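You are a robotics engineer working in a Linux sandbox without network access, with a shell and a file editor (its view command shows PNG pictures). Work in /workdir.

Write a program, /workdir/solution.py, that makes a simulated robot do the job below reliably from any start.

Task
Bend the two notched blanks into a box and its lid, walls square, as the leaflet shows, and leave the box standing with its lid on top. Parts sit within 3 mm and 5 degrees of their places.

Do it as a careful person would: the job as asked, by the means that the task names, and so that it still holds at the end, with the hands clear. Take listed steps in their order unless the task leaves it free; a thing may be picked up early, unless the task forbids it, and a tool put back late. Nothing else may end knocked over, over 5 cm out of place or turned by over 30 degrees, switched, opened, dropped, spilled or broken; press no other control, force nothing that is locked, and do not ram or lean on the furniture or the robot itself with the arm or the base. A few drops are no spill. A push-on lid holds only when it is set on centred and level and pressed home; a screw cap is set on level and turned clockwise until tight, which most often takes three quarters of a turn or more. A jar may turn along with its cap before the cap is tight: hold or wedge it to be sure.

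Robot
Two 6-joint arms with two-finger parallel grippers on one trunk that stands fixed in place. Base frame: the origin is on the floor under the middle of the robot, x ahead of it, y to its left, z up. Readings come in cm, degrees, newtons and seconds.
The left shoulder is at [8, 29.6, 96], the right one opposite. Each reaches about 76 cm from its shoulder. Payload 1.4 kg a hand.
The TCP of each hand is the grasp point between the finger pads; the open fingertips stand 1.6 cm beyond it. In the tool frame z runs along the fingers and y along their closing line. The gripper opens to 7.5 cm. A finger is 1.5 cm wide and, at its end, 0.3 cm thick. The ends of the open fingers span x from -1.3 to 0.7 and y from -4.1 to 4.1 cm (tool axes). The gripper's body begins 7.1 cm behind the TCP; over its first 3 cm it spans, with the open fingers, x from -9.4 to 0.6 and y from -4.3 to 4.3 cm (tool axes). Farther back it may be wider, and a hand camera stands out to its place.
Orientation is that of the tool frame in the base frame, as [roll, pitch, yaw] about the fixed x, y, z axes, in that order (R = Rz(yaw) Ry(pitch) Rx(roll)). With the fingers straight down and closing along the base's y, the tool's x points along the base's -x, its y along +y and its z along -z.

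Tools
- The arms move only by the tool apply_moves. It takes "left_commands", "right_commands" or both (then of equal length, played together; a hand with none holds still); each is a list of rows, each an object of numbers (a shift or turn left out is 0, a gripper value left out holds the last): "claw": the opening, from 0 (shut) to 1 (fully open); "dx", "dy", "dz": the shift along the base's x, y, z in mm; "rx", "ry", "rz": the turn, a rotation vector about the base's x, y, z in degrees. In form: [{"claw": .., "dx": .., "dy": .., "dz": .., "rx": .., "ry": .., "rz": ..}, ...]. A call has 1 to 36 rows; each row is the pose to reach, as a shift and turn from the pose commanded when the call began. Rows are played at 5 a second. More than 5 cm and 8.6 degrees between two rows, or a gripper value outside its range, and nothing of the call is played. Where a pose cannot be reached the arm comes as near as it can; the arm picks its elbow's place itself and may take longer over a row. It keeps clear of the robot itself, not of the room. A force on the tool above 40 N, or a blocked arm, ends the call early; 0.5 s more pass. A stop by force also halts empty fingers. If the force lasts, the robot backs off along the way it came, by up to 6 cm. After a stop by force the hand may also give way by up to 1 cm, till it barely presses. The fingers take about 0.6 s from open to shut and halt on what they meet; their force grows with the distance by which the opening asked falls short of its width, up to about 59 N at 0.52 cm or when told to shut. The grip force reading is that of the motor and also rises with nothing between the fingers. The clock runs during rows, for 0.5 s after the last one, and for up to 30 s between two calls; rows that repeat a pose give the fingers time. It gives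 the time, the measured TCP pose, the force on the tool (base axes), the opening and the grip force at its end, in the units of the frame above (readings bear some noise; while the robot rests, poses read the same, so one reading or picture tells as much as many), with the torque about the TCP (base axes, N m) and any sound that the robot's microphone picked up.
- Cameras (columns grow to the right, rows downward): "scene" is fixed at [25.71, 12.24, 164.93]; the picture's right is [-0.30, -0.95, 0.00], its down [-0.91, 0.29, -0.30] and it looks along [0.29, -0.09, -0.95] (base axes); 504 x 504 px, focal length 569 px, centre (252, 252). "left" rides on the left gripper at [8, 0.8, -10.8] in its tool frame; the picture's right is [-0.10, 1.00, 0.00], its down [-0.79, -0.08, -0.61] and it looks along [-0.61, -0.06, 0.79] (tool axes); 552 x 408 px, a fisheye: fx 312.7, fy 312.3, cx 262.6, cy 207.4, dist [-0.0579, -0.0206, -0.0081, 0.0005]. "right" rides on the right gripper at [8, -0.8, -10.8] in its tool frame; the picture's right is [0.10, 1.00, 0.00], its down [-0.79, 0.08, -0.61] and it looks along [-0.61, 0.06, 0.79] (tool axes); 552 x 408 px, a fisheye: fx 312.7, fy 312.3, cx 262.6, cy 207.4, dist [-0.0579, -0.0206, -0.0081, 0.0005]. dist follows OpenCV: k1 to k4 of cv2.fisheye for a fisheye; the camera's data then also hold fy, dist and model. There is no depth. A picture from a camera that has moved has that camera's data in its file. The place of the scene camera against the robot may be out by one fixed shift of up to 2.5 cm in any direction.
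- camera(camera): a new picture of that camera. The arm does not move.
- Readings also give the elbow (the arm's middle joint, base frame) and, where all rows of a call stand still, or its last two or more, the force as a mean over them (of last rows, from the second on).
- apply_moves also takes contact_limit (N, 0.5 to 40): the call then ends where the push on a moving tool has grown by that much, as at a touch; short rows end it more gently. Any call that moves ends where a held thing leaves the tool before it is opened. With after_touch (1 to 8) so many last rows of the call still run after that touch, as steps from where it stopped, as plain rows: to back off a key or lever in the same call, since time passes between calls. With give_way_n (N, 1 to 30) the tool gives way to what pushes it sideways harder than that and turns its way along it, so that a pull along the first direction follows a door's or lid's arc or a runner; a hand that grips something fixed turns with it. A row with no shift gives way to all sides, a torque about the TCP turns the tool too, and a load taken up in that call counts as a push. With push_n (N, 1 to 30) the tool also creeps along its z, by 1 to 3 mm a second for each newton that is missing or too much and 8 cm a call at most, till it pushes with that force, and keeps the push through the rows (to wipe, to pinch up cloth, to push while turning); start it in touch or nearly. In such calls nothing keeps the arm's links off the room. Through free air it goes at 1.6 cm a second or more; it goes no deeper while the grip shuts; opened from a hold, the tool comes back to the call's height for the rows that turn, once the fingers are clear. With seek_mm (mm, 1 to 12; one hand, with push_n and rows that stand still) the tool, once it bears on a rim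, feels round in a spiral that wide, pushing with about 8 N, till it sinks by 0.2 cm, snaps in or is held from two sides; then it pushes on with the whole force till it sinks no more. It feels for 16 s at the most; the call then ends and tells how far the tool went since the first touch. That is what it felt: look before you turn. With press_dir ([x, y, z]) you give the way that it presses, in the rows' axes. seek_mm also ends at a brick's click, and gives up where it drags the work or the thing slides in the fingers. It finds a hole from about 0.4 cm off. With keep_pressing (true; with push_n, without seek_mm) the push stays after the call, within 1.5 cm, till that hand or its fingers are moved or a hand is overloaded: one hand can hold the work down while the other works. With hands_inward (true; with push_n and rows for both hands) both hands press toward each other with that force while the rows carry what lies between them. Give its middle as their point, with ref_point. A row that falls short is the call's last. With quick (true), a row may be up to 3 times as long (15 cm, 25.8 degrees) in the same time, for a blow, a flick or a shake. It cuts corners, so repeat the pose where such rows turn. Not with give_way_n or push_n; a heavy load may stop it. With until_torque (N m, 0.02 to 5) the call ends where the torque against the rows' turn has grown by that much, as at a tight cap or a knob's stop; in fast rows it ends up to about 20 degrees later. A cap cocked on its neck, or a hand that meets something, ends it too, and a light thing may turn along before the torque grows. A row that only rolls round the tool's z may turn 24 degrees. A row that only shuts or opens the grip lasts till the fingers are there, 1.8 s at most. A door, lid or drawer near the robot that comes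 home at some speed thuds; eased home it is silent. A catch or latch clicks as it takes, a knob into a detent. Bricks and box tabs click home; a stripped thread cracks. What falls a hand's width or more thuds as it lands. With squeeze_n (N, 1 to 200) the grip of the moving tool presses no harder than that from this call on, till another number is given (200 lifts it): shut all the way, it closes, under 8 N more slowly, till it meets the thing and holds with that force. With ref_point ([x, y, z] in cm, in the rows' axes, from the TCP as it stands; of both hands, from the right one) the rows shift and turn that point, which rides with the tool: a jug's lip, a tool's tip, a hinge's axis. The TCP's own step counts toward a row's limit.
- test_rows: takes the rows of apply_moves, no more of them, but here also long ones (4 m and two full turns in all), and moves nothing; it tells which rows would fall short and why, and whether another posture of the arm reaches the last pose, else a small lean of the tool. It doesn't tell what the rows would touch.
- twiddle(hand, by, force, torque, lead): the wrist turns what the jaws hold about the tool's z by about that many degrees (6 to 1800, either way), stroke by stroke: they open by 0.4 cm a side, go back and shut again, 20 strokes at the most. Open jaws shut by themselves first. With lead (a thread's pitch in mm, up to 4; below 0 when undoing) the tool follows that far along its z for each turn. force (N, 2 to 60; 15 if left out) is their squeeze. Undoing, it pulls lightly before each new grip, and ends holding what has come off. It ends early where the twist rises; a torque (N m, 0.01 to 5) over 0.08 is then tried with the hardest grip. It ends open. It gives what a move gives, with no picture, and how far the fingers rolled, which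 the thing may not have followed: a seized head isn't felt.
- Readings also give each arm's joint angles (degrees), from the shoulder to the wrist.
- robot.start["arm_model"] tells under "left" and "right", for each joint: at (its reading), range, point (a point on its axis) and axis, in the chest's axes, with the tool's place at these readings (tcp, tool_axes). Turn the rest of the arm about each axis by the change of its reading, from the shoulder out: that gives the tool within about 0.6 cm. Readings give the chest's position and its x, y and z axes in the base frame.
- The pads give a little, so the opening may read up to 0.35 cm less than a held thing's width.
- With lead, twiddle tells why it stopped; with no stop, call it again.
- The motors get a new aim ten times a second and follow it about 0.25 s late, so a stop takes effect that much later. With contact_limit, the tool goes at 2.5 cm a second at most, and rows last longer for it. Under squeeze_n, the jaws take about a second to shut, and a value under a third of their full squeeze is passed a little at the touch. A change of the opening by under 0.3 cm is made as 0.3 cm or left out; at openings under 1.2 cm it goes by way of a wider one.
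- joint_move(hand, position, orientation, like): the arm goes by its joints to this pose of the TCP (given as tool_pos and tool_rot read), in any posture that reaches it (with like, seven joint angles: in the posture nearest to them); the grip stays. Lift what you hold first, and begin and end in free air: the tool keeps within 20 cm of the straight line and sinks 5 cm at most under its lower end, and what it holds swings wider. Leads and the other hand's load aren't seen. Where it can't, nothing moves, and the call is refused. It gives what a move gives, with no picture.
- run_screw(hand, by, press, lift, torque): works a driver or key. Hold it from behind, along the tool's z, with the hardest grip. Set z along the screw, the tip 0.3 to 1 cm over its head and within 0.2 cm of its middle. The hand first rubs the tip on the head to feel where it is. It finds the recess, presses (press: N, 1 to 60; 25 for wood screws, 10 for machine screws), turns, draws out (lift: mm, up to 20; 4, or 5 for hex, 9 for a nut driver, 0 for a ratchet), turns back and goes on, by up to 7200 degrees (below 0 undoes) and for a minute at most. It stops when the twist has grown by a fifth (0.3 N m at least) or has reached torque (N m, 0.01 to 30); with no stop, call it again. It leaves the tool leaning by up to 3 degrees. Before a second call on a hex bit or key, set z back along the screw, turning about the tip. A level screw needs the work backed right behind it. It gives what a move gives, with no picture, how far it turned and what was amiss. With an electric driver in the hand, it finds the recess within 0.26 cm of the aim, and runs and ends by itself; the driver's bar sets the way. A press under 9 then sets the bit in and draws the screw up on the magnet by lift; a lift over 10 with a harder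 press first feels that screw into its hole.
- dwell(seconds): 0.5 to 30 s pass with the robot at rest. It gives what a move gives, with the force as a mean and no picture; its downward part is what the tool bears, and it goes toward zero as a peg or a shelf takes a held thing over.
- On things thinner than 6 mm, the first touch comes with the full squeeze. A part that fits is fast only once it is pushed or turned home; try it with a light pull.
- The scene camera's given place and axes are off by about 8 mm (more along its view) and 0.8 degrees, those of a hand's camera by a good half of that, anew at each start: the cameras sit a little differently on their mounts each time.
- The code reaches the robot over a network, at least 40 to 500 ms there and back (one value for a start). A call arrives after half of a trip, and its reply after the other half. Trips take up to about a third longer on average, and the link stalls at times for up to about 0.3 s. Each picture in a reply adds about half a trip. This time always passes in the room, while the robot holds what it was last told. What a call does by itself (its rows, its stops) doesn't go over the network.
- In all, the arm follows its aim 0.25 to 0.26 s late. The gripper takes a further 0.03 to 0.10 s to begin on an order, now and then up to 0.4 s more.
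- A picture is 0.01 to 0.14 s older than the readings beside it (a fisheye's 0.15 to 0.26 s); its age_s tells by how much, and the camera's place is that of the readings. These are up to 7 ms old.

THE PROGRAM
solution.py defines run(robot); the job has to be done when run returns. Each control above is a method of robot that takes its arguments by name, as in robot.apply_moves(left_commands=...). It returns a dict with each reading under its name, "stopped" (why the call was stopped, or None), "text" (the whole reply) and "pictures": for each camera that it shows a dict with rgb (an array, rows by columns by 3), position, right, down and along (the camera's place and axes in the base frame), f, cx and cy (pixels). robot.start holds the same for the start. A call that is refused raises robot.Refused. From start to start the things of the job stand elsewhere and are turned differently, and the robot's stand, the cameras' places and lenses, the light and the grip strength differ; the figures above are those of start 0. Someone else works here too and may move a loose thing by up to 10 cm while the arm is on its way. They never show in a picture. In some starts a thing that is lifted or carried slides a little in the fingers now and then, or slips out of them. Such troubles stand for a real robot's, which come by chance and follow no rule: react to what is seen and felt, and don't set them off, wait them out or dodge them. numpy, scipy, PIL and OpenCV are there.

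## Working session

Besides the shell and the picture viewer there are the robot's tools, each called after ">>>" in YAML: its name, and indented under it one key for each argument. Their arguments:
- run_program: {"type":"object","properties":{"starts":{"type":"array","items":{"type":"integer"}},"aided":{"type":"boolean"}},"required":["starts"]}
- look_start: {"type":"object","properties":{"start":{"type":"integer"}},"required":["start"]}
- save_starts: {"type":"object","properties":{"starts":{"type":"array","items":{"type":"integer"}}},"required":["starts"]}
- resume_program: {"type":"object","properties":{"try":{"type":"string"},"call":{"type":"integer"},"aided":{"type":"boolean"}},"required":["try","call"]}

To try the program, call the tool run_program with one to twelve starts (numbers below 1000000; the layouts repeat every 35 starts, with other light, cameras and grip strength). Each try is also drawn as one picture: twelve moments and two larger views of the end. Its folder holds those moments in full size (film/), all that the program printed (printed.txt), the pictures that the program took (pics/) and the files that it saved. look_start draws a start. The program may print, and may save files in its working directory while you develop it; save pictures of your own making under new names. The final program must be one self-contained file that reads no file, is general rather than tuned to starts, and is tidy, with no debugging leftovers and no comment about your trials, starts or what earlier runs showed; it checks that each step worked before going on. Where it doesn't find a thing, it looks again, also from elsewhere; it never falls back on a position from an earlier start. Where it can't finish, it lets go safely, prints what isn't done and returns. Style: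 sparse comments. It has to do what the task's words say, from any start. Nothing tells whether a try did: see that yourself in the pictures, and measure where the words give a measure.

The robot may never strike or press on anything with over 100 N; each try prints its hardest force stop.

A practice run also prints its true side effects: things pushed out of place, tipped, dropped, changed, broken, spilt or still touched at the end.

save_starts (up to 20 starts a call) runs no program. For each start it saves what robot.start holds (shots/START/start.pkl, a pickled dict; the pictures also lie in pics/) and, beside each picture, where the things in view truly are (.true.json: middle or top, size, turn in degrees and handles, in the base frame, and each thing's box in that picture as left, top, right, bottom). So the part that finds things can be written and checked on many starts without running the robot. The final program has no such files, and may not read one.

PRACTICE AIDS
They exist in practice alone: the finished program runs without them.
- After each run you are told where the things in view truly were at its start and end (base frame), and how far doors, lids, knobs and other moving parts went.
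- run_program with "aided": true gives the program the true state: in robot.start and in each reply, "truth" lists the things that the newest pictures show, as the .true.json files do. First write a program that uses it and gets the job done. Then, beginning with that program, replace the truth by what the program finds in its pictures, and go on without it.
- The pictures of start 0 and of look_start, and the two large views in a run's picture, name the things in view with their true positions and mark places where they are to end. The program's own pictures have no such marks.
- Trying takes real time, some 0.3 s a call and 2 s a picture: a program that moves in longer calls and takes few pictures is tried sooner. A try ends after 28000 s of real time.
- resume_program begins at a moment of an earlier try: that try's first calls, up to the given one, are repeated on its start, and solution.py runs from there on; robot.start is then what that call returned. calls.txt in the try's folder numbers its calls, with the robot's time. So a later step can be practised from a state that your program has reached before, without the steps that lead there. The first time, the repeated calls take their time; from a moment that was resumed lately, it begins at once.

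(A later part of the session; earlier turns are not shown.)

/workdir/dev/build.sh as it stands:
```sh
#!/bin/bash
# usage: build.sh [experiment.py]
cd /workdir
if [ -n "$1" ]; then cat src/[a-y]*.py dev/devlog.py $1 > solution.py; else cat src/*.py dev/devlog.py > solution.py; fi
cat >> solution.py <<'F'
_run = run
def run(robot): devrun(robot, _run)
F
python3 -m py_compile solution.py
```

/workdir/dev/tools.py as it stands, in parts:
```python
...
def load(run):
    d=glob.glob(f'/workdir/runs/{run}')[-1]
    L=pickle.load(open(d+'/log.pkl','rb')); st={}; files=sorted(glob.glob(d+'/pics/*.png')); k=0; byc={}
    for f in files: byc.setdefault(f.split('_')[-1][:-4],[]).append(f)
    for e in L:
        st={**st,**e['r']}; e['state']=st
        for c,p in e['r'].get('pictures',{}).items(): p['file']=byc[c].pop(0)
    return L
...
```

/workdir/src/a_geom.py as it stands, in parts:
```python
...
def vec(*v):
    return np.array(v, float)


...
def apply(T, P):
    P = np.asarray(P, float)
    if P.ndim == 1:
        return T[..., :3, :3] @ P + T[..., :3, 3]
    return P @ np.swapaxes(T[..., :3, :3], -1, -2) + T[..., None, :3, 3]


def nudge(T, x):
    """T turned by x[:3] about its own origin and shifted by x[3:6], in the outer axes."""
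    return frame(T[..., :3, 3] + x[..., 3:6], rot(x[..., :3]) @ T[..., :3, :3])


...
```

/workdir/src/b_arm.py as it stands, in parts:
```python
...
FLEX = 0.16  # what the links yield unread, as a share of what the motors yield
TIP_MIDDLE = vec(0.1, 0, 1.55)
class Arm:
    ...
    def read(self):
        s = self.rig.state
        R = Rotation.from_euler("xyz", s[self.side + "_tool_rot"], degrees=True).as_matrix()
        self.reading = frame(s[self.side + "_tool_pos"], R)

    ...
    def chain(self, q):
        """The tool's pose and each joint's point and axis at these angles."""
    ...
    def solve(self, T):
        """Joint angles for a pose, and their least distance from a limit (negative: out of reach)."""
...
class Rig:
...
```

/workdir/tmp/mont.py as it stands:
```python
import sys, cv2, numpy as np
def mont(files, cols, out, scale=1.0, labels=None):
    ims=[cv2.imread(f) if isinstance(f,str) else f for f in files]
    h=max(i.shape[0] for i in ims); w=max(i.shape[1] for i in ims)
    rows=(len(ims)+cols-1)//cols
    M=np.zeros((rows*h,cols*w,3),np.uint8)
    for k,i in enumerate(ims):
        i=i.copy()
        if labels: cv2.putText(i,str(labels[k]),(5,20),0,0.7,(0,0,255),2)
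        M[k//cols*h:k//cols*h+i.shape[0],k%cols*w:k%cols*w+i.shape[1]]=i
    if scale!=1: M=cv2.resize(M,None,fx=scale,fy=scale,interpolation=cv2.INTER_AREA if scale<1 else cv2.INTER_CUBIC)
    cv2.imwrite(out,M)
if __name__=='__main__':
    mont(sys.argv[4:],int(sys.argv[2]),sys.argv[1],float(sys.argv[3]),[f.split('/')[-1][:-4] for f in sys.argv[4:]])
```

```bash
cd /workdir; cat runs/$(ls runs | tail -1)/notes.txt | cut -c1-200 | tail -n +13
```

```text
[12] plan box 3.12 [0.89 2.23 5.5 ] u 4.09 1 z[ 0.53  0.15 -0.83] x[-0.84 -0.04 -0.54] f0.6 r3.1/3.1 3 z[-0.4   0.44 -0.8 ] x[-0.88 -0.44  0.19] f0.2 r2.7/2.7
[17]   see l box 1.00 196 chi 3.19 x [ 0.11 -0.39  0.39  0.25 -0.01 -0.09] [-0.02 -0.02 -0.    0.03] sd [0.1 0.1 0.1 0.1]
[18]   see r box 0.97 178 chi 3.86 x [ 0.51 -0.41 -0.27  0.44 -0.12  0.27] [-0.02 -0.02 -0.    0.04] sd [0.1 0.1 0.1 0.1]
[21]   see l box 0.98 179 chi 1.71 x [-0.    0.01  0.05 -0.01 -0.05  0.02] [-0.03 -0.02 -0.    0.03] sd [0.1  0.1  0.1  0.09]
[22]   see r box 1.00 177 chi 1.07 x [ 0.04 -0.06 -0.07  0.03 -0.03  0.04] [-0.03 -0.02 -0.01  0.04] sd [0.1  0.1  0.1  0.09]
[22]   ready [0.0 0.0 0.0 0.0] [47.8 14.6 80.4] -32.0 180 [47.8 14.6 78.2] [0. 0. 0. 0. 0. 0.]
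[29]     l goal 11.98 at 9.54 r 2.98 N 10.91 15.16 T 1.81 | 
[29]     r goal 11.98 at -1.77 r 2.72 N 13.04 14.29 T -3.85 | [0.0 9.7 0.0 0.3] [47.8 14.6 80.4] -32.0 180 [47.8 14.6 78.2]
[30]     l goal 11.54 at 9.97 r 2.99 N 12.26 15.67 T 1.31 | 
[30]     r goal 10.23 at -0.27 r 2.67 N 14.60 15.07 T -1.37 | [0.0 10.2 0.0 2.3] [47.8 14.6 80.4] -32.0 180 [47.8 14.6 78.2]
[31]     l goal 11.97 at 12.10 r 2.96 N 11.63 13.20 T 0.48 | 
[31]     r goal 11.73 at 4.37 r 2.68 N 15.43 15.17 T -3.60 | [0.0 12.4 0.0 6.0] [47.8 14.6 80.4] -32.0 180 [47.8 14.6 78.2]
[32]     l goal 16.37 at 15.02 r 2.97 N 12.24 15.21 T 1.42 | 
[32]     r goal 16.37 at 12.98 r 2.71 N 15.69 15.11 T 0.94 | [0.0 14.5 0.0 14.3] [47.9 14.6 80.4] -32.0 180 [47.8 14.6 78.2]
[33]     l goal 24.98 at 24.67 r 3.00 N 11.92 14.90 T 1.84 | 
[33]     r goal 24.98 at 24.47 r 2.76 N 14.85 16.21 T -0.57 | [0.0 24.2 0.0 24.3] [47.9 14.6 80.4] -32.0 180 [47.8 14.6 78.2]
[34]     l goal 36.47 at 35.17 r 3.01 N 11.49 14.59 T 2.51 | 
[34]     r goal 36.47 at 33.36 r 2.83 N 15.18 15.98 T -1.93 | [0.0 33.9 0.0 33.6] [47.9 14.6 80.4] -32.0 180 [47.8 14.6 78.2]
[35]     l goal 45.36 at 41.13 r 3.03 N 13.37 15.11 T 1.93 | 
[35]     r goal 45.36 at 42.21 r 2.86 N 15.67 15.36 T -0.49 | [0.0 39.7 0.0 42.6] [47.9 14.6 80.4] -32.0 180 [47.8 14.6 78.2]
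[36]     l goal 53.13 at 51.07 r 3.06 N 13.37 14.76 T 2.00 | 
[36]     r goal 53.13 at 48.06 r 2.90 N 16.59 14.32 T 0.74 | [0.0 49.4 0.0 48.9] [47.9 14.6 80.4] -32.0 180 [47.8 14.6 78.2]
[37]     l goal 60.06 at 57.56 r 3.10 N 13.70 14.24 T 2.42 | 
[37]     r goal 60.06 at 52.40 r 2.98 N 18.10 18.36 T -2.98 | [0.0 55.5 0.0 53.9] [47.9 14.6 80.4] -32.0 180 [47.8 14.6 78.2]
[38]     l goal 64.40 at 60.64 r 3.11 N 13.88 13.99 T 1.56 | 
[38]     r goal 64.40 at 57.50 r 2.97 N 19.32 16.49 T -2.07 | [0.0 59.1 0.0 59.6] [47.9 14.6 80.4] -32.0 180 [47.8 14.6 78.2]
[39]     l goal 69.50 at 66.45 r 3.14 N 13.52 14.08 T 1.66 | 
[39]     r goal 69.50 at 65.90 r 2.84 N 20.25 18.83 T -2.03 | [0.0 64.4 0.0 68.9] [47.9 14.6 80.4] -32.0 180 [47.9 14.6 78.2]
[40]     l goal 77.90 at 71.27 r 3.17 N 14.53 13.65 T 0.93 | 
[40]     r goal 77.90 at 74.71 r 2.67 N 21.37 18.06 T -0.44 | [0.0 69.6 0.0 79.4] [47.9 14.6 80.4] -32.0 180 [47.9 14.6 78.2]
[41]     l goal 83.27 at 80.77 r 3.20 N 13.81 14.44 T 1.88 | 
[41]     r goal 83.27 at 80.96 r 2.67 N 22.24 23.75 T -0.67 | [0.0 78.0 0.0 87.3] [47.9 14.6 80.4] -32.0 180 [47.9 14.6 78.2]
[42]     l goal 92.77 at 87.14 r 3.22 N 14.27 13.63 T 1.58 | 
[42]     r goal 92.77 at 81.98 r 2.67 N 26.16 22.50 T -2.07 | [0.0 85.0 0.0 90.0] [47.9 14.6 80.4] -32.0 180 [47.9 14.6 78.2]
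[43]     l goal 93.98 at 83.71 r 3.27 N 15.83 17.39 T 1.46 | 
[43]     r goal 93.98 at 97.19 r 2.55 N 26.76 24.61 T 2.52 | [0.0 90.3 0.0 91.3] [48.4 15.0 80.5] -28.0 179 [48.3 15.0 78.2]
[44]     l goal 95.71 at 83.53 r 3.34 N 17.60 18.00 T 2.87 | 
[44]     r goal 98.00 at 98.17 r 2.60 N 27.79 26.64 T 4.05 | [0.0 90.4 0.0 91.3] [48.5 15.1 80.5] -27.0 179 [48.4 15.1 78.2]
[45]     l goal 95.53 at 83.93 r 3.35 N 18.98 22.46 T 0.98 | 
[45]     r goal 98.00 at 97.63 r 2.62 N 28.78 27.01 T 3.45 | [0.0 90.4 0.0 91.4] [48.5 15.1 80.5] -27.0 179 [48.4 15.1 78.2]
[48]   see l box 0.97 197 chi 19.24 x [-0.35  0.09  4.73  0.6   0.55  0.19] [-0.11 90.8  -0.15 90.  ] sd [0.3  0.66 0.27 8.3 ]
[49]   see r box 0.91 121 chi 2.63 x [ 0.01  0.05 -0.1   0.26  0.04  0.03] [-0.11 90.75 -0.12 90.69] sd [0.3  0.62 0.26 0.88]
[49]   bent [0.0 90.4 0.0 91.4] [48.5 15.0 80.5] -27.0 179 [48.4 15.1 78.2] [ 0.   -0.    4.47  0.53  0.45  0.  ] [0.16 0.44 0.16 0.44]
[49] plan box 4.03 [ 0.65  3.38 11.6 ] u 0.00 2 z[ 0.52 -0.26 -0.82] x[-0.45 -0.89  0.01] f0.2 r3.1/2.7 0 z[ 0.31  0.77 -0.56] x[-0.79 -0.11 -0.6 ] f0.4 r3.1/2.8
[54]   see l box 0.93 200 chi 2.42 x [-0.14  0.01 -0.14  0.01 -0.24 -0.02] [-0.13 90.48 -0.11 90.83] sd [0.29 0.59 0.25 0.47]
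[55]   see r box 0.77 86 chi 2.05 x [-0.61 -0.04  0.05  0.07 -0.02 -0.07] [-0.18 90.47 -0.12 90.81] sd [0.26 0.59 0.25 0.46]
[55]   ready [0.0 90.4 0.0 91.4] [48.5 15.0 80.5] -27.0 179 [48.4 15.1 78.2] [ 0.   -0.    4.56  0.53  0.39  0.  ]
[61]     l goal 11.82 at 9.63 r 3.17 N 8.04 7.03 T -0.72 | 
[61]     r goal 11.82 at 4.31 r 2.96 N 5.97 6.30 T 1.67 | [5.2 90.4 9.7 91.3] [48.4 15.0 80.4] -27.0 180 [48.4 15.1 78.2]
[62]     l goal 16.31 at 16.64 r 3.20 N 9.14 7.33 T 0.40 | 
[62]     r goal 16.31 at 15.47 r 2.91 N 4.33 5.87 T 2.28 | [16.7 90.3 17.8 91.3] [48.4 15.0 80.4] -27.0 180 [48.4 15.1 78.2]
[63]     l goal 27.47 at 28.09 r 3.24 N 8.00 7.33 T 0.60 | 
[63]     r goal 27.47 at 20.59 r 2.83 N 5.09 6.04 T 2.64 | [20.3 90.3 31.3 91.3] [48.4 15.0 80.4] -27.0 180 [48.4 15.1 78.2]
[64]     l goal 32.59 at 33.58 r 3.26 N 5.47 7.00 T 0.92 | 
[64]     r goal 32.59 at 25.62 r 2.83 N 5.10 5.96 T 1.84 | [25.4 90.3 37.3 91.2] [48.4 15.0 80.4] -27.0 180 [48.4 15.1 78.2]
[65]     l goal 37.62 at 36.34 r 3.24 N 6.40 7.08 T 0.61 | 
[65]     r goal 37.62 at 31.03 r 2.83 N 5.88 6.16 T 2.13 | [30.2 90.3 40.8 91.2] [48.4 15.0 80.4] -27.0 180 [48.4 15.1 78.2]
[66]     l goal 43.03 at 40.88 r 3.22 N 7.78 7.43 T 0.57 | 
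[66]     r goal 43.03 at 37.98 r 2.85 N 6.20 5.35 T 2.31 | [37.3 90.2 46.3 91.2] [48.4 15.0 80.4] -27.0 180 [48.4 15.1 78.2]
[67]     l goal 49.98 at 49.19 r 3.21 N 6.21 8.54 T 0.61 | 
[67]     r goal 49.98 at 45.96 r 2.89 N 6.17 5.27 T 2.35 | [45.1 90.2 56.0 91.2] [48.4 15.0 80.4] -27.0 180 [48.4 15.1 78.2]
[68]     l goal 57.96 at 55.18 r 3.16 N 8.25 8.48 T 0.89 | 
[68]     r goal 57.96 at 55.37 r 2.94 N 6.61 5.50 T 1.04 | [53.5 90.2 64.1 91.2] [48.4 15.0 80.4] -27.0 180 [48.4 15.1 78.2]
[69]     l goal 67.18 at 67.99 r 3.27 N 8.48 7.05 T 0.21 | 
[69]     r goal 67.18 at 67.55 r 2.96 N 6.46 5.26 T 1.52 | [64.3 90.2 79.4 91.2] [48.4 15.0 80.4] -27.0 180 [48.4 15.1 78.2]
[70]     l goal 79.55 at 77.49 r 3.30 N 9.86 8.92 T -0.03 | 
[70]     r goal 79.55 at 76.71 r 2.99 N 6.77 3.81 T 1.83 | [73.4 90.2 90.1 91.2] [48.4 15.0 80.4] -27.0 180 [48.4 15.1 78.2]
[71]     l goal 88.71 at 77.41 r 3.69 N 14.03 13.49 T -0.29 | 
[71]     r goal 88.71 at 80.57 r 2.77 N 7.48 4.57 T 1.74 | [76.7 90.2 90.2 91.2] [48.4 15.0 80.4] -27.0 180 [48.4 15.1 78.2]
[72]     l goal 89.41 at 77.23 r 3.71 N 19.80 15.67 T -2.33 | 
[72]     r goal 89.41 at 88.61 r 3.02 N 7.59 5.26 T 1.24 | [87.2 90.2 90.4 91.1] [48.5 15.0 80.5] -27.0 180 [48.5 15.0 78.2]
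[73]     l goal 89.23 at 95.12 r 2.87 N 19.16 17.06 T 1.73 | 
[73]     r goal 90.61 at 74.02 r 3.15 N 9.58 9.55 T -1.94 | [91.1 90.2 90.6 91.1] [49.5 14.6 80.5] -29.0 180 [49.5 14.7 78.2]
[74]     l goal 97.12 at 95.38 r 3.02 N 24.82 22.66 T 5.49 | 
[74]     r goal 86.02 at 74.52 r 3.14 N 10.77 13.34 T -2.39 | [91.1 90.2 90.6 91.1] [49.5 14.6 80.5] -29.0 180 [49.5 14.6 78.2]
[75]     l goal 97.38 at 107.35 r 2.83 N 24.57 24.80 T 7.42 | 
[75]     r goal 86.52 at 65.67 r 3.41 N 12.35 14.50 T -3.85 | [91.1 90.2 90.6 91.1] [50.1 14.4 80.5] -30.0 180 [50.1 14.5 78.2]
[76]     l goal 98.00 at 107.07 r 2.84 N 25.96 25.34 T 9.02 | 
[76]     r goal 77.67 at 64.89 r 3.41 N 13.46 15.70 T -5.03 | [91.0 90.2 90.7 91.1] [50.1 14.4 80.5] -30.0 180 [50.1 14.5 78.2]
[77]     l goal 98.00 at 107.12 r 2.81 N 28.02 24.67 T 6.56 | 
[77]     r goal 76.89 at 64.49 r 3.41 N 14.54 17.22 T -5.22 | [91.0 90.2 90.7 91.1] [50.1 14.4 80.5] -30.0 180 [50.1 14.4 78.2]
[80]   see l box 0.80 90 chi 7.74 x [-0.38 -0.46 -1.48 -0.18  0.04  0.4 ] [64.68 90.48 82.59 90.82] sd [8.14 0.66 2.07 0.46]
[81]   see r box 0.55 66 chi 10.94 x [ 0.06  0.17 -0.23  0.54 -0.21  0.11] [60.36 90.48 79.34 91.24] sd [0.53 0.66 1.8  0.41]
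[81]   bent [90.8 90.2 90.7 91.1] [50.1 14.4 80.5] -30.0 180 [50.1 14.4 78.2] [ 0.   -0.    3.17  0.52  0.45  0.  ] [0.18 0.44 0.18 0.44]
[81] lid [46.47 -8.82 78.74] 33.05
[81] plan lid 11.17 [8.39 2.79 3.69] u -2.11 1 z[-0.47 -0.55 -0.69] x[-0.83  0.55  0.13] f0.2 r1.8/1.4 3 z[ 0.3  -0.19 -0.93] x[ 0.02  0.98 -0.2 ] f0.4 r1.8/1.8
[86]   see l lid 1.00 168 chi 5.20 x [-0.09  0.08 -0.16  0.04 -0.16  0.34] [-0.01  0.02 -0.01 -0.  ] sd [0.1 0.1 0.1 0.1]
[87]   see r lid 1.00 139 chi 1.69 x [-0.21  0.    0.04 -0.08  0.04 -0.16] [ 0.    0.01 -0.01 -0.  ] sd [0.1 0.1 0.1 0.1]
[87]   ready [0.0 0.0 0.0 0.0] [45.9 -8.8 79.0] 33.0 180 [45.9 -8.8 77.5] [0. 0. 0. 0. 0. 0.]
[95]     l goal 12.00 at 6.69 r 1.84 N 22.08 23.03 T -3.17 | 
[95]     r goal 12.00 at 13.97 r 1.63 N 18.22 23.71 T 1.50 | [0.0 3.2 0.0 0.1] [45.9 -8.8 79.0] 33.0 180 [45.9 -8.8 77.5]
[96]     l goal 18.69 at 8.28 r 1.80 N 23.66 24.74 T -4.83 | 
[96]     r goal 18.69 at 20.41 r 1.71 N 20.35 25.30 T 2.64 | [0.0 5.7 0.0 0.2] [45.9 -8.8 79.0] 33.0 180 [45.9 -8.8 77.5]
[97]     l goal 20.28 at 9.70 r 1.78 N 25.08 27.16 T -4.79 | 
[97]     r goal 22.41 at 27.65 r 1.80 N 20.79 26.09 T 4.57 | [0.0 6.4 0.0 0.3] [45.9 -8.8 79.0] 33.0 180 [45.9 -8.8 77.5]
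[98]     l goal 21.70 at 9.09 r 1.80 N 26.76 29.30 T -8.11 | 
[98]     r goal 29.65 at 30.92 r 1.84 N 22.29 27.63 T 3.48 | [0.0 7.4 0.0 1.8] [45.9 -8.8 79.0] 33.0 180 [45.9 -8.8 77.5]
[99]     l goal 21.09 at 11.08 r 1.79 N 28.44 30.52 T -5.77 | 
[99]     r goal 32.92 at 33.10 r 1.84 N 24.32 28.96 T 3.07 | [0.0 10.3 0.0 4.3] [45.9 -8.8 79.0] 33.0 180 [45.9 -8.8 77.5]
[100]     l goal 23.08 at 18.69 r 1.77 N 29.37 30.10 T -2.67 | 
[100]     r goal 35.10 at 37.87 r 1.90 N 24.83 30.86 T 4.21 | [0.0 20.2 0.0 8.4] [45.9 -8.8 79.0] 33.0 180 [45.9 -8.8 77.5]
[101]     l goal 30.69 at 28.50 r 1.86 N 28.92 29.04 T -0.73 | 
[101]     r goal 39.87 at 40.42 r 1.91 N 25.68 31.44 T 3.86 | [0.0 31.1 0.0 11.3] [46.0 -8.8 79.0] 33.0 180 [45.9 -8.8 77.5]
[102]     l goal 40.50 at 38.01 r 1.97 N 28.62 29.65 T -0.81 | 
[102]     r goal 42.42 at 41.81 r 1.93 N 27.08 31.60 T 3.24 | [0.0 41.0 0.0 12.7] [46.0 -8.8 79.0] 33.0 180 [45.9 -8.8 77.5]
[103]     l goal 50.01 at 45.51 r 2.00 N 28.32 29.55 T -2.22 | 
[103]     r goal 50.01 at 128.78 r 0.88 N 17.66 18.45 T 29.77 | [0.0 48.4 0.0 12.8] [46.0 -8.8 79.0] 33.0 180 [45.9 -8.8 77.5]
[104]     l goal 57.51 at 137.54 r 2.60 N 6.83 6.33 T 8.35 | 
[104]     r goal 98.00 at -167.40 r 4.67 N -2.60 -1.51 T -0.04 | [0.0 51.0 0.0 12.8] [47.6 -10.1 79.4] 20.0 173 [47.2 -10.2 77.5]
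[107]   see l lid 0.41 75 chi 3.05 x [ 0.1  -0.08  0.17  0.34 -0.17  0.11] [ 0.   90.45  0.07  0.63] sd [0.32 3.13 0.31 1.29]
[108]   see r lid 0.25 52 chi 4.29 x [ 0.11 -0.08 -1.32  0.32 -0.14  0.03] [-0.   89.08  0.02 -7.32] sd [0.32 0.85 0.31 1.32]
[108]   bent [0.0 51.0 0.0 12.8] [47.6 -10.2 79.0] 20.0 180 [47.2 -10.2 77.5] [0. 0. 0. 0. 0. 0.] [0.17 0.49 0.17 0.49]
[108] plan lid 1.94 [1.13 0.81 4.47] u 1.39 0 z[ 0.31 -0.66 -0.69] x[-0.07  0.71 -0.7 ] f0.6 r1.8/1.8 2 z[-0.28  0.5  -0.82] x[0.08 0.86 0.5 ] f0.4 r1.8/1.8
[113]   see l lid 0.33 72 chi 14.07 x [-0.42  1.09  2.77  0.16  0.25 -0.06] [ 0.06 89.45 -0.05 -5.69] sd [0.31 1.52 0.31 1.06]
[114]   see r lid 0.30 34 chi 2.82 x [ 0.04 -0.05 -2.37  0.07 -0.14  0.05] [ 0.   90.   -0.01  3.15] sd [0.32 8.3  0.32 3.45]
[117]   see l lid 0.80 126 chi 65.22 x [ 1.12 -1.27 -6.59  0.2  -0.98  0.41] [-0.02 84.87  0.02  2.56] sd [0.31 2.57 0.31 0.86]
[118]   see r lid 0.66 85 chi 58.78 x [ 0.29 -0.18 -6.41  1.12 -0.47 -0.1 ] [ 0.01 82.09  0.04  3.08] sd [0.31 2.37 0.31 0.84]
[121]   see l lid 0.72 117 chi 21.89 x [ 0.35 -0.42 -0.94  0.31  0.07  0.14] [-0.09 83.97  0.02  2.01] sd [0.3  1.94 0.31 0.64]
[122]   see r lid 0.83 86 chi 66.91 x [ 0.16 -0.1  -6.73  1.22 -0.61 -0.1 ] [ 0.03 81.44  0.04  3.  ] sd [0.31 2.37 0.31 0.84]
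[125]   see l lid 0.78 119 chi 4.42 x [ 0.05 -0.46  0.09  0.01  0.05  0.06] [-0.07 79.42  0.04  2.57] sd [0.3  2.03 0.31 0.6 ]
[126]   see r lid 0.72 74 chi 2.50 x [-0.02  0.06 -0.31  0.06 -0.03 -0.05] [-0.06 79.13  0.04  2.61] sd [0.3  2.02 0.31 0.6 ]
[126]   ready [0.0 51.0 0.0 12.8] [47.6 -10.2 79.0] 20.0 180 [47.2 -10.2 77.5] [  0.    -0.01 -12.19   0.92  -1.24   0.  ]
[132]     l goal 11.93 at -0.51 r 1.59 N 7.94 10.00 T 0.81 | 
[132]     r goal 11.93 at -2.25 r 1.82 N 9.30 9.85 T 0.76 | [0.1 51.0 0.6 12.8] [47.6 -10.2 79.0] 20.0 180 [47.2 -10.2 77.5]
[133]     l goal 9.75 at 0.69 r 1.48 N 8.55 12.54 T -0.85 | 
[133]     r goal 9.75 at -0.98 r 1.82 N 11.21 11.41 T 0.42 | [0.1 51.0 2.7 12.8] [47.6 -10.2 79.0] 20.0 180 [47.2 -10.2 77.5]
[134]     l goal 11.02 at 2.45 r 1.52 N 9.13 12.65 T 0.20 | 
[134]     r goal 11.02 at 1.75 r 1.85 N 13.38 12.49 T 0.39 | [0.2 51.0 8.1 12.8] [47.6 -10.2 79.0] 20.0 180 [47.2 -10.2 77.5]
[135]     l goal 13.75 at 2.66 r 1.47 N 10.05 13.32 T 1.68 | 
[135]     r goal 13.75 at 9.66 r 1.81 N 14.55 12.55 T 0.10 | [0.2 51.0 18.5 12.8] [47.6 -10.2 79.1] 20.0 180 [47.2 -10.2 77.5]
[136]     l goal 14.66 at 1.86 r 1.44 N 11.15 13.82 T 1.38 | 
[136]     r goal 14.66 at 13.79 r 1.85 N 14.18 12.79 T -1.15 | [0.3 51.0 23.7 12.8] [47.6 -10.2 79.1] 20.0 179 [47.2 -10.2 77.5]
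[137]     l goal 13.86 at 2.54 r 1.41 N 12.28 16.51 T -0.64 | 
[137]     r goal 15.79 at 20.10 r 1.84 N 13.38 11.81 T 2.43 | [0.3 51.0 30.7 12.8] [47.5 -10.2 79.1] 20.0 179 [47.2 -10.2 77.5]
[138]     l goal 14.54 at 1.89 r 1.40 N 13.40 16.83 T 0.02 | 
[138]     r goal 22.10 at 23.55 r 1.89 N 12.83 11.28 T 0.90 | [0.4 51.0 34.7 12.8] [47.5 -10.2 79.1] 20.0 179 [47.2 -10.2 77.5]
[139]     l goal 13.89 at 2.71 r 1.32 N 14.17 18.05 T -0.32 | 
[139]     r goal 25.55 at 26.36 r 1.91 N 12.55 10.19 T 0.92 | [0.5 51.0 38.2 12.8] [47.5 -10.2 79.1] 20.0 179 [47.2 -10.2 77.5]
[140]     l goal 14.71 at 9.89 r 1.26 N 14.31 18.69 T 2.55 | 
[140]     r goal 28.36 at 28.48 r 1.98 N 12.50 10.46 T 0.88 | [0.5 51.0 40.0 12.8] [47.4 -10.2 79.1] 20.0 180 [47.2 -10.2 77.5]
[141]     l goal 21.89 at 13.35 r 1.16 N 14.71 19.63 T 2.32 | 
[141]     r goal 30.48 at 30.78 r 1.97 N 12.15 10.19 T -0.63 | [0.6 51.0 43.0 12.8] [47.4 -10.3 79.1] 20.0 180 [47.2 -10.2 77.5]
[142]     l goal 25.35 at 14.84 r 1.16 N 15.73 21.42 T 2.62 | 
[142]     r goal 32.78 at 33.63 r 2.02 N 11.54 9.51 T 0.09 | [0.9 51.0 45.4 12.8] [47.4 -10.3 79.1] 20.0 180 [47.2 -10.2 77.5]
[143]     l goal 26.84 at 13.55 r 1.15 N 17.36 21.75 T 1.44 | 
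[143]     r goal 35.63 at 34.74 r 2.08 N 11.49 11.64 T -3.15 | [1.0 51.0 45.8 12.8] [47.4 -10.3 79.0] 20.0 180 [47.2 -10.2 77.5]
[144]     l goal 25.55 at 15.03 r 1.11 N 18.64 24.04 T -0.40 | 
[144]     r goal 36.74 at 35.59 r 2.08 N 11.82 9.21 T -0.34 | [4.0 51.0 47.4 12.8] [47.3 -10.3 79.0] 20.0 180 [47.2 -10.2 77.5]
[145]     l goal 27.03 at 16.28 r 1.13 N 18.76 23.76 T -0.47 | 
[145]     r goal 37.59 at 36.61 r 2.09 N 11.89 8.78 T -0.01 | [5.0 51.0 49.2 12.8] [47.3 -10.3 79.0] 20.0 180 [47.2 -10.2 77.5]
[146]     l goal 28.28 at 28.32 r 1.23 N 17.75 22.85 T 5.77 | 
[146]     r goal 38.61 at 39.75 r 2.06 N 11.09 11.40 T -2.58 | [5.2 51.0 52.4 12.8] [47.3 -10.3 79.0] 20.0 180 [47.2 -10.2 77.5]
[147]     l goal 40.32 at 24.56 r 1.17 N 18.74 23.61 T 1.42 | 
[147]     r goal 41.75 at 41.13 r 2.06 N 10.47 8.74 T 0.39 | [13.7 51.0 54.2 12.8] [47.3 -10.3 79.0] 20.0 180 [47.2 -10.2 77.5]
[148]     l goal 36.56 at 23.53 r 1.08 N 20.15 24.64 T -1.09 | 
[148]     r goal 43.13 at 40.28 r 2.11 N 10.11 9.15 T -0.00 | [14.1 51.0 54.4 12.8] [47.3 -10.3 79.0] 20.0 180 [47.2 -10.2 77.5]
[149]     l goal 35.53 at 27.45 r 1.07 N 20.77 25.48 T 0.84 | 
[149]     r goal 42.28 at 40.14 r 2.12 N 9.54 10.34 T -3.67 | [14.6 51.0 54.7 12.8] [47.2 -10.3 79.0] 20.0 180 [47.2 -10.2 77.5]
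[152]   see l lid 0.73 125 chi 9.08 x [-0.25 -0.19 -1.49  0.56 -0.1   0.07] [15.28 78.95 40.12  2.01] sd [0.9  1.85 8.31 0.57]
[153]   see r lid 0.75 126 chi 10.95 x [ 0.23  0.22 -0.63 -0.21 -0.21 -0.24] [10.82 79.35 51.41  2.91] sd [1.52 2.05 1.1  0.66]
[153]   bent [14.7 51.0 54.7 12.8] [47.2 -10.3 79.0] 20.0 180 [47.2 -10.2 77.5] [  0.    -0.01 -12.19   0.92  -1.24   0.  ] [0.29 0.49 0.29 0.49]
```

```bash
cd /workdir; cat > tmp/t2.py <<'F'
exec(open('dev/tools.py').read())
L=load(sys.argv[1]); side=sys.argv[2]; lo,hi=map(int,sys.argv[3:5])
class R: start=L[0]['r']
rig=Rig(R)
for i,e in enumerate(L):
    if e['name']!='apply_moves': continue
    for a in rig.arms:
        c=e['kw'].get(a.side+'_commands')
        if c: a.aim=nudge(a.aim,np.array([c[-1].get(k,0) for k in('rx','ry','rz','dx','dy','dz')])/vec(1,1,1,10,10,10))
    rig.state.update(e['r'])
    for a in rig.arms: a.read()
    if lo<=i<=hi:
        a=getattr(rig,side)
        q=a.solve(a.reading)[0]; lead=a.solve(a.aim)[0]-q
        T,P,A=a.chain(q); F=-np.array(e['r'].get(a.side+'_mean force',e['r'][a.side+'_force'])); M=-np.array(e['r'][a.side+'_moment'])
        print(i,'tip',apply(a.reading,TIP_MIDDLE),'flexed',apply(a.chain(q-FLEX*lead)[0],TIP_MIDDLE),'q',q.round(1),'lead',lead.round(1),'F',F.round(1),'M',M,'gap',a.gap,e['r'][side+'_finger_force'])
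F
python3 tmp/t2.py 015_start14 right 91 104; python3 tmp/t2.py 015_start14 left 91 104;  ls runs/015_start14/film
```

```text
91 tip [ 50.45 -11.81  81.49] flexed [ 50.41 -11.83  81.5 ] q [19.3 37.3 91.2 33.  95.8 73.5] lead [ 0.2  0.3 -0.4 -0.2  0.5  0.3] F [ 1.4  0.7 -0.2] M [ 0.02 -0.04 -0.02] gap 0.0 41.7
92 tip [ 50.57 -11.7   79.73] flexed [ 50.56 -11.71  79.76] q [19.4 39.2 92.3 29.8 95.9 73.6] lead [ 0.1  0.2  0.1 -0.5  0.4  0.3] F [ 0.4  0.6 -1.3] M [-0.01 -0.03 -0.  ] gap 0.0 41.6
93 tip [ 50.67 -11.74  79.59] flexed [ 50.66 -11.75  79.62] q [19.4 39.4 92.5 29.2 96.1 73.7] lead [ 0.2  0.3 -0.  -0.3  0.5  0.4] F [-0.3  0.1 -0.6] M [ 0.02 -0.01 -0.03] gap 0.0 41.4
94 tip [ 50.07 -12.09  78.65] flexed [ 50.58 -11.85  79.01] q [19.4 40.2 92.9 29.6 96.4 73.6] lead [ 0.2  1.3  0.9  5.6  1.5 -1.2] F [  1.    0.7 -19. ] M [-0.04  0.07  0.01] gap 0.0 41.2
95 tip [ 49.71 -11.87  78.4 ] flexed [ 50.25 -11.74  78.76] q [17.8 41.4 91.7 31.2 91.3 73.5] lead [ 0.2  1.7  0.6  5.6 -0.2 -1.2] F [ -0.6   4.7 -23.4] M [-0.06  0.04  0.02] gap 0.0 41.6
96 tip [ 49.61 -11.84  78.19] flexed [ 50.25 -11.78  78.55] q [16.6 42.6 90.5 32.5 88.1 73.3] lead [ 0.6  1.6  1.1  5.9 -0.9 -1.2] F [ -1.1   6.8 -24.6] M [-0.03  0.14  0.04] gap 0.0 42.0
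97 tip [ 49.5  -11.81  77.94] flexed [ 50.24 -11.79  78.31] q [16.2 43.2 90.1 32.8 86.8 73.2] lead [ 0.7  1.6  1.1  7.  -1.9 -1.4] F [ -1.9   8.4 -25.2] M [0.02 0.2  0.08] gap 0.0 41.9
98 tip [ 49.44 -11.69  77.85] flexed [ 50.24 -11.77  78.2 ] q [15.3 44.4 88.6 34.3 84.  73.1] lead [ 0.9  1.5  1.6  6.8 -3.4 -1.4] F [ -3.5  11.  -25.5] M [0.08 0.19 0.07] gap 0.0 41.6
99 tip [ 49.38 -11.59  77.78] flexed [ 50.27 -11.71  78.13] q [14.8 44.8 88.6 34.2 82.4 73.1] lead [ 1.1  1.8  1.3  8.  -4.  -1.5] F [ -5.8  12.  -26. ] M [0.07 0.18 0.06] gap 0.0 41.4
100 tip [ 49.29 -11.51  77.61] flexed [ 50.27 -11.67  77.96] q [14.7 45.1 88.6 34.1 81.6 73.1] lead [ 1.2  1.9  1.1  9.3 -4.9 -1.7] F [ -6.4  14.4 -27. ] M [0.04 0.25 0.08] gap 0.0 41.8
101 tip [ 49.25 -11.4   77.57] flexed [ 50.27 -11.62  77.89] q [14.2 45.8 87.8 34.8 79.8 73.2] lead [ 1.3  1.9  1.2  9.5 -6.2 -1.8] F [ -6.6  16.5 -26.5] M [0.09 0.2  0.11] gap 0.0 41.1
102 tip [ 49.21 -11.33  77.53] flexed [ 50.28 -11.6   77.84] q [13.8 46.3 87.3 35.2 78.5 73.1] lead [ 1.6  1.9  1.3  9.8 -6.7 -1.9] F [ -8.2  16.9 -25.7] M [0.14 0.24 0.09] gap 0.0 41.3
103 tip [48.33 -9.68 78.06] flexed [49.33 -9.83 78.35] q [13.3 47.4 86.7 36.  70.9 73.1] lead [ 1.5  2.   0.7 10.7 -4.1 -2. ] F [-10.2  15.4 -23.4] M [0.21 0.27 0.08] gap 0.0 41.4
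104 tip [45.96 -7.15 79.85] flexed [46.01 -7.17 79.89] q [10.1 56.5 78.2 48.2 47.3 71.5] lead [ 0.2  0.3 -0.1  0.5  0.1 -0.3] F [-0.5 -0.  -1.5] M [ 0.14 -0.   -0.02] gap 0.0 41.8
91 tip [44.71 -4.06 79.34] flexed [44.71 -4.04 79.29] q [25.4 60.6 67.3 36.3 47.1 33.9] lead [ 0.1 -0.6  0.5 -0.4 -0.1  0.4] F [-2.8  0.8  0.7] M [-0.02  0.01  0.02] gap 0.0 36.6
92 tip [44.71 -4.06 79.35] flexed [44.71 -4.04 79.3 ] q [25.4 60.6 67.3 36.3 47.1 33.9] lead [ 0.1 -0.6  0.5 -0.4 -0.1  0.4] F [-2.3  0.9  0.7] M [-0.03 -0.    0.03] gap 0.0 36.3
93 tip [44.71 -4.06 79.36] flexed [44.71 -4.04 79.32] q [25.4 60.6 67.3 36.4 47.1 33.9] lead [ 0.1 -0.6  0.5 -0.4 -0.1  0.4] F [-2.   0.7  1. ] M [-0.02  0.03  0.05] gap 0.0 36.8
94 tip [44.72 -3.63 78.12] flexed [44.68 -4.08 78.91] q [25.3 61.5 67.5 36.  48.5 33. ] lead [ 0.1  1.6  0.8  2.1 12.5 -3.6] F [  0.2   0.2 -22.2] M [ 0.24  0.05 -0.02] gap 0.0 36.5
95 tip [44.76 -3.87 78.04] flexed [44.57 -4.2  78.8 ] q [25.  60.8 70.5 31.3 46.6 33.3] lead [ 0.2  1.5  0.8 -0.9 12.5 -3. ] F [  2.9  -5.1 -22.5] M [ 0.23  0.01 -0.03] gap 0.0 36.8
96 tip [44.88 -3.98 77.97] flexed [44.6  -4.26 78.74] q [24.9 60.5 72.2 28.3 45.6 33.5] lead [ 0.3  1.6  0.6 -2.2 12.9 -2.8] F [  4.1  -7.3 -23.8] M [ 0.14 -0.01  0.02] gap 0.0 37.1
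97 tip [44.87 -4.04 77.89] flexed [44.55 -4.33 78.7 ] q [24.9 60.5 72.6 27.6 45.3 33.6] lead [ 0.3  1.6  0.6 -2.7 13.9 -2.9] F [  3.9  -8.6 -26. ] M [ 0.18 -0.04  0.01] gap 0.0 37.6
98 tip [44.9  -4.04 77.87] flexed [44.54 -4.32 78.71] q [24.8 60.4 73.  26.9 45.1 33.6] lead [ 0.4  1.7  0.5 -3.1 14.6 -3. ] F [  6.8 -10.6 -27.6] M [ 0.21  0.13 -0.  ] gap 0.0 36.1
99 tip [44.9  -4.04 77.76] flexed [44.52 -4.35 78.65] q [24.8 60.6 73.  26.8 45.1 33.6] lead [ 0.4  1.8  0.4 -2.8 15.7 -3.4] F [  5.4 -10.3 -28.8] M [0.2  0.09 0.02] gap 0.0 35.5
100 tip [44.98 -4.1  77.52] flexed [44.56 -4.41 78.42] q [24.8 60.9 72.8 26.4 45.2 33.7] lead [ 0.4  1.4  1.  -4.  16.2 -3.4] F [  6.1 -10.6 -27.6] M [ 0.27  0.06 -0.01] gap 0.0 36.2
101 tip [45.11 -4.24 77.29] flexed [44.57 -4.46 78.08] q [24.9 60.5 74.8 22.9 45.  33.8] lead [ 0.3  1.6  0.3 -5.9 15.  -2.5] F [  6.9 -12.8 -25.2] M [0.22 0.03 0.06] gap 0.0 36.2
102 tip [45.27 -4.47 77.12] flexed [44.62 -4.54 77.73] q [24.8 60.4 76.7 18.7 43.9 34.4] lead [ 0.4  1.3 -0.3 -8.  13.4 -1.6] F [ 10.9 -15.5 -22.8] M [0.14 0.01 0.07] gap 0.0 36.5
103 tip [45.47 -4.71 77.07] flexed [44.74 -4.66 77.5 ] q [24.7 60.3 77.9 15.4 43.1 35.2] lead [  0.5   1.   -0.5 -10.5  11.3  -0.8] F [ 13.3 -18.4 -19.1] M [ 0.07 -0.03  0.03] gap 0.0 36.9
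104 tip [49.41 -5.81 76.83] flexed [49.18 -5.82 76.93] q [25.1 60.7 78.3  3.2 48.6 35.9] lead [ 0.   0.4 -0.2 -2.7  3.6 -0.2] F [ 5.2 -4.2 -5.4] M [0.05 0.02 0.02] gap 0.0 36.5
00_0s.png
01_19s.png
02_38s.png
03_60s.png
04_76s.png
05_101s.png
06_120s.png
07_141s.png
08_171s.png
09_216s.png
10_254s.png
11_284s.png
```

View /workdir/runs/015_start14/film.png

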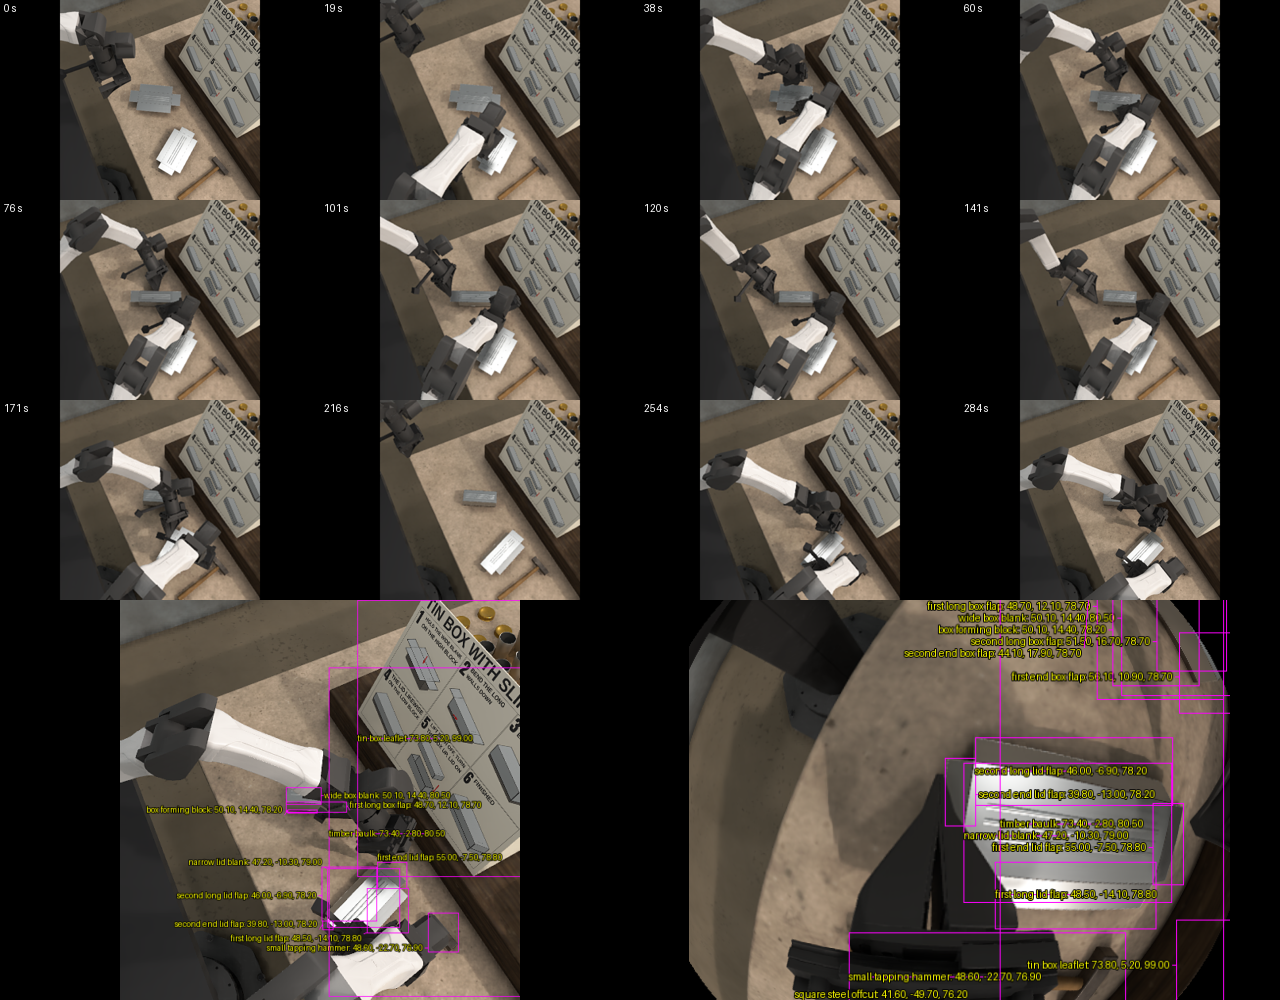

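```bash
cd /workdir; sed -n 86,104p runs/015_start14/calls.txt | cut -c1-150; cat > dev/e8.py <<'F'
def run(robot):
    robot.dwell(seconds=0.5)
    for c in ('left','right','scene'): robot.camera(camera=c)
F
dev/build.sh dev/e8.py
```

```text
86 167.3 s camera
87 167.8 s camera
88 169.6 s apply_moves
89 170.9 s apply_moves
90 172.3 s apply_moves
91 173.7 s apply_moves
92 175.3 s apply_moves
93 176.7 s apply_moves
94 179.1 s apply_moves
95 180.8 s apply_moves
96 182.6 s apply_moves
97 184.3 s apply_moves
98 186.2 s apply_moves
99 187.9 s apply_moves
100 189.7 s apply_moves
101 191.4 s apply_moves
102 193.2 s apply_moves
103 194.9 s apply_moves
104 196.9 s apply_moves
```

>>> resume_program:
  try: "015_start14"
  call: 98

```text
start 14: the program ran to its end; ended at 189 s after 4 calls; force stops 0; side effects: tin lid long a is still touched; tin lid long b is still touched; picture: runs/016_start14/film.png
truly, at the start (base frame, cm): wide box blank middle [47.8, 14.6, 80.4], turned -32.0 degrees; narrow lid blank middle [45.9, -8.8, 79.0], turned 33.0 degrees; second end box flap middle [40.4, 19.3, 80.4], turned to 0.0 degrees (shut 0.0, open 90.0); first long box flap middle [45.5, 10.8, 80.4], turned to 0.0 degrees (shut 0.0, open 90.0); square steel offcut middle [41.6, -49.7, 76.2], turned 174.0 degrees; square steel offcut middle [41.3, -52.2, 76.1], turned 104.0 degrees; box forming block middle [47.8, 14.6, 78.2], turned -32.0 degrees; second long box flap middle [50.2, 18.4, 80.4], turned to 0.0 degrees (shut 0.0, open 90.0); square steel offcut middle [41.5, -55.4, 76.3], turned 118.0 degrees; square steel offcut middle [44.7, -51.1, 76.2], turned 148.0 degrees; square steel offcut middle [47.9, -49.0, 76.3], turned 160.0 degrees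; square steel offcut middle [40.5, -59.7, 76.1], turned 143.0 degrees; square steel offcut middle [46.5, -53.5, 76.0], turned 111.0 degrees; square steel offcut middle [44.8, -59.1, 76.3], turned 154.0 degrees; square steel offcut middle [49.7, -50.8, 76.2], turned 137.0 degrees; first end box flap middle [55.3, 9.9, 80.4], turned to 0.0 degrees (shut 0.0, open 90.0)
truly, at the end (base frame, cm): wide box blank middle [50.1, 14.4, 80.5], turned -30.0 degrees; narrow lid blank middle [46.0, -8.8, 79.0], turned 33.0 degrees; first long lid flap middle [48.2, -12.2, 79.0], turned to 2.0 degrees (shut 0.0, open 90.0); second long lid flap middle [43.8, -5.5, 78.9], turned to 7.6 degrees (shut 0.0, open 90.0); lid forming block middle [45.9, -8.8, 77.5], turned 33.0 degrees; first end lid flap middle [52.9, -4.3, 79.0], turned to 0.0 degrees (shut 0.0, open 90.0); second end lid flap middle [39.0, -13.4, 79.0], turned to 0.0 degrees (shut 0.0, open 90.0); small tapping hammer middle [48.6, -22.7, 76.9], turned -170.0 degrees; first long box flap middle [48.7, 12.1, 78.7], turned to 91.1 degrees (shut 0.0, open 90.0); first end box flap middle [56.1, 10.9, 78.7], turned to 90.8 degrees (shut 0.0, open 90.0); box forming block middle [50.1, 14.4, 78.2], turned -30.0 degrees; second long box flap middle [51.5, 16.7, 78.7], turned to 90.2 degrees (shut 0.0, open 90.0); timber baulk middle [73.4, -2.8, 80.5], turned 92.0 degrees; lid middle [68.6, -34.6, 91.2], turned 96.0 degrees; tin box leaflet middle [73.8, 5.2, 99.0], turned -88.0 degrees; square steel offcut middle [47.9, -49.0, 76.3], turned 160.0 degrees
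truly, parts that move: second end box flap turns from 0 (shut) to 90 (open) degrees: 0 at the start, 0 to 90.7 on the way, 90.7 at the end; first long box flap turns from 0 (shut) to 90 (open) degrees: 0 at the start, 0 to 91.4 on the way, 91.1 at the end; second long box flap turns from 0 (shut) to 90 (open) degrees: 0 at the start, 0 to 90.4 on the way, 90.2 at the end; first end box flap turns from 0 (shut) to 90 (open) degrees: 0 at the start, 0 to 91.1 on the way, 90.8 at the end; second end lid flap turns from 0 (shut) to 90 (open) degrees: 0 at the start, 0 to 0 on the way, 0 at the end; first long lid flap turns from 0 (shut) to 90 (open) degrees: 0 at the start, 0 to 2 on the way, 2 at the end; second long lid flap turns from 0 (shut) to 90 (open) degrees: 0 at the start, 0 to 7.6 on the way, 7.6 at the end; first end lid flap turns from 0 (shut) to 90 (open) degrees: 0 at the start, 0 to 0 on the way, 0 at the end
```

```bash
cd /workdir; d=runs/$(ls runs | tail -1); ls $d/pics; python3 tmp/mont.py tmp/m.png 2 1.5 $(ls $d/pics/*left.png | tail -1) $(ls $d/pics/*right.png | tail -1) $(ls runs/015_start14/pics/*left.png | sed -n 12p) $(ls runs/015_start14/pics/*right.png | sed -n 12p)
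```

```text
127_left.json
127_left.png
128_right.json
128_right.png
129_scene.json
129_scene.png
```

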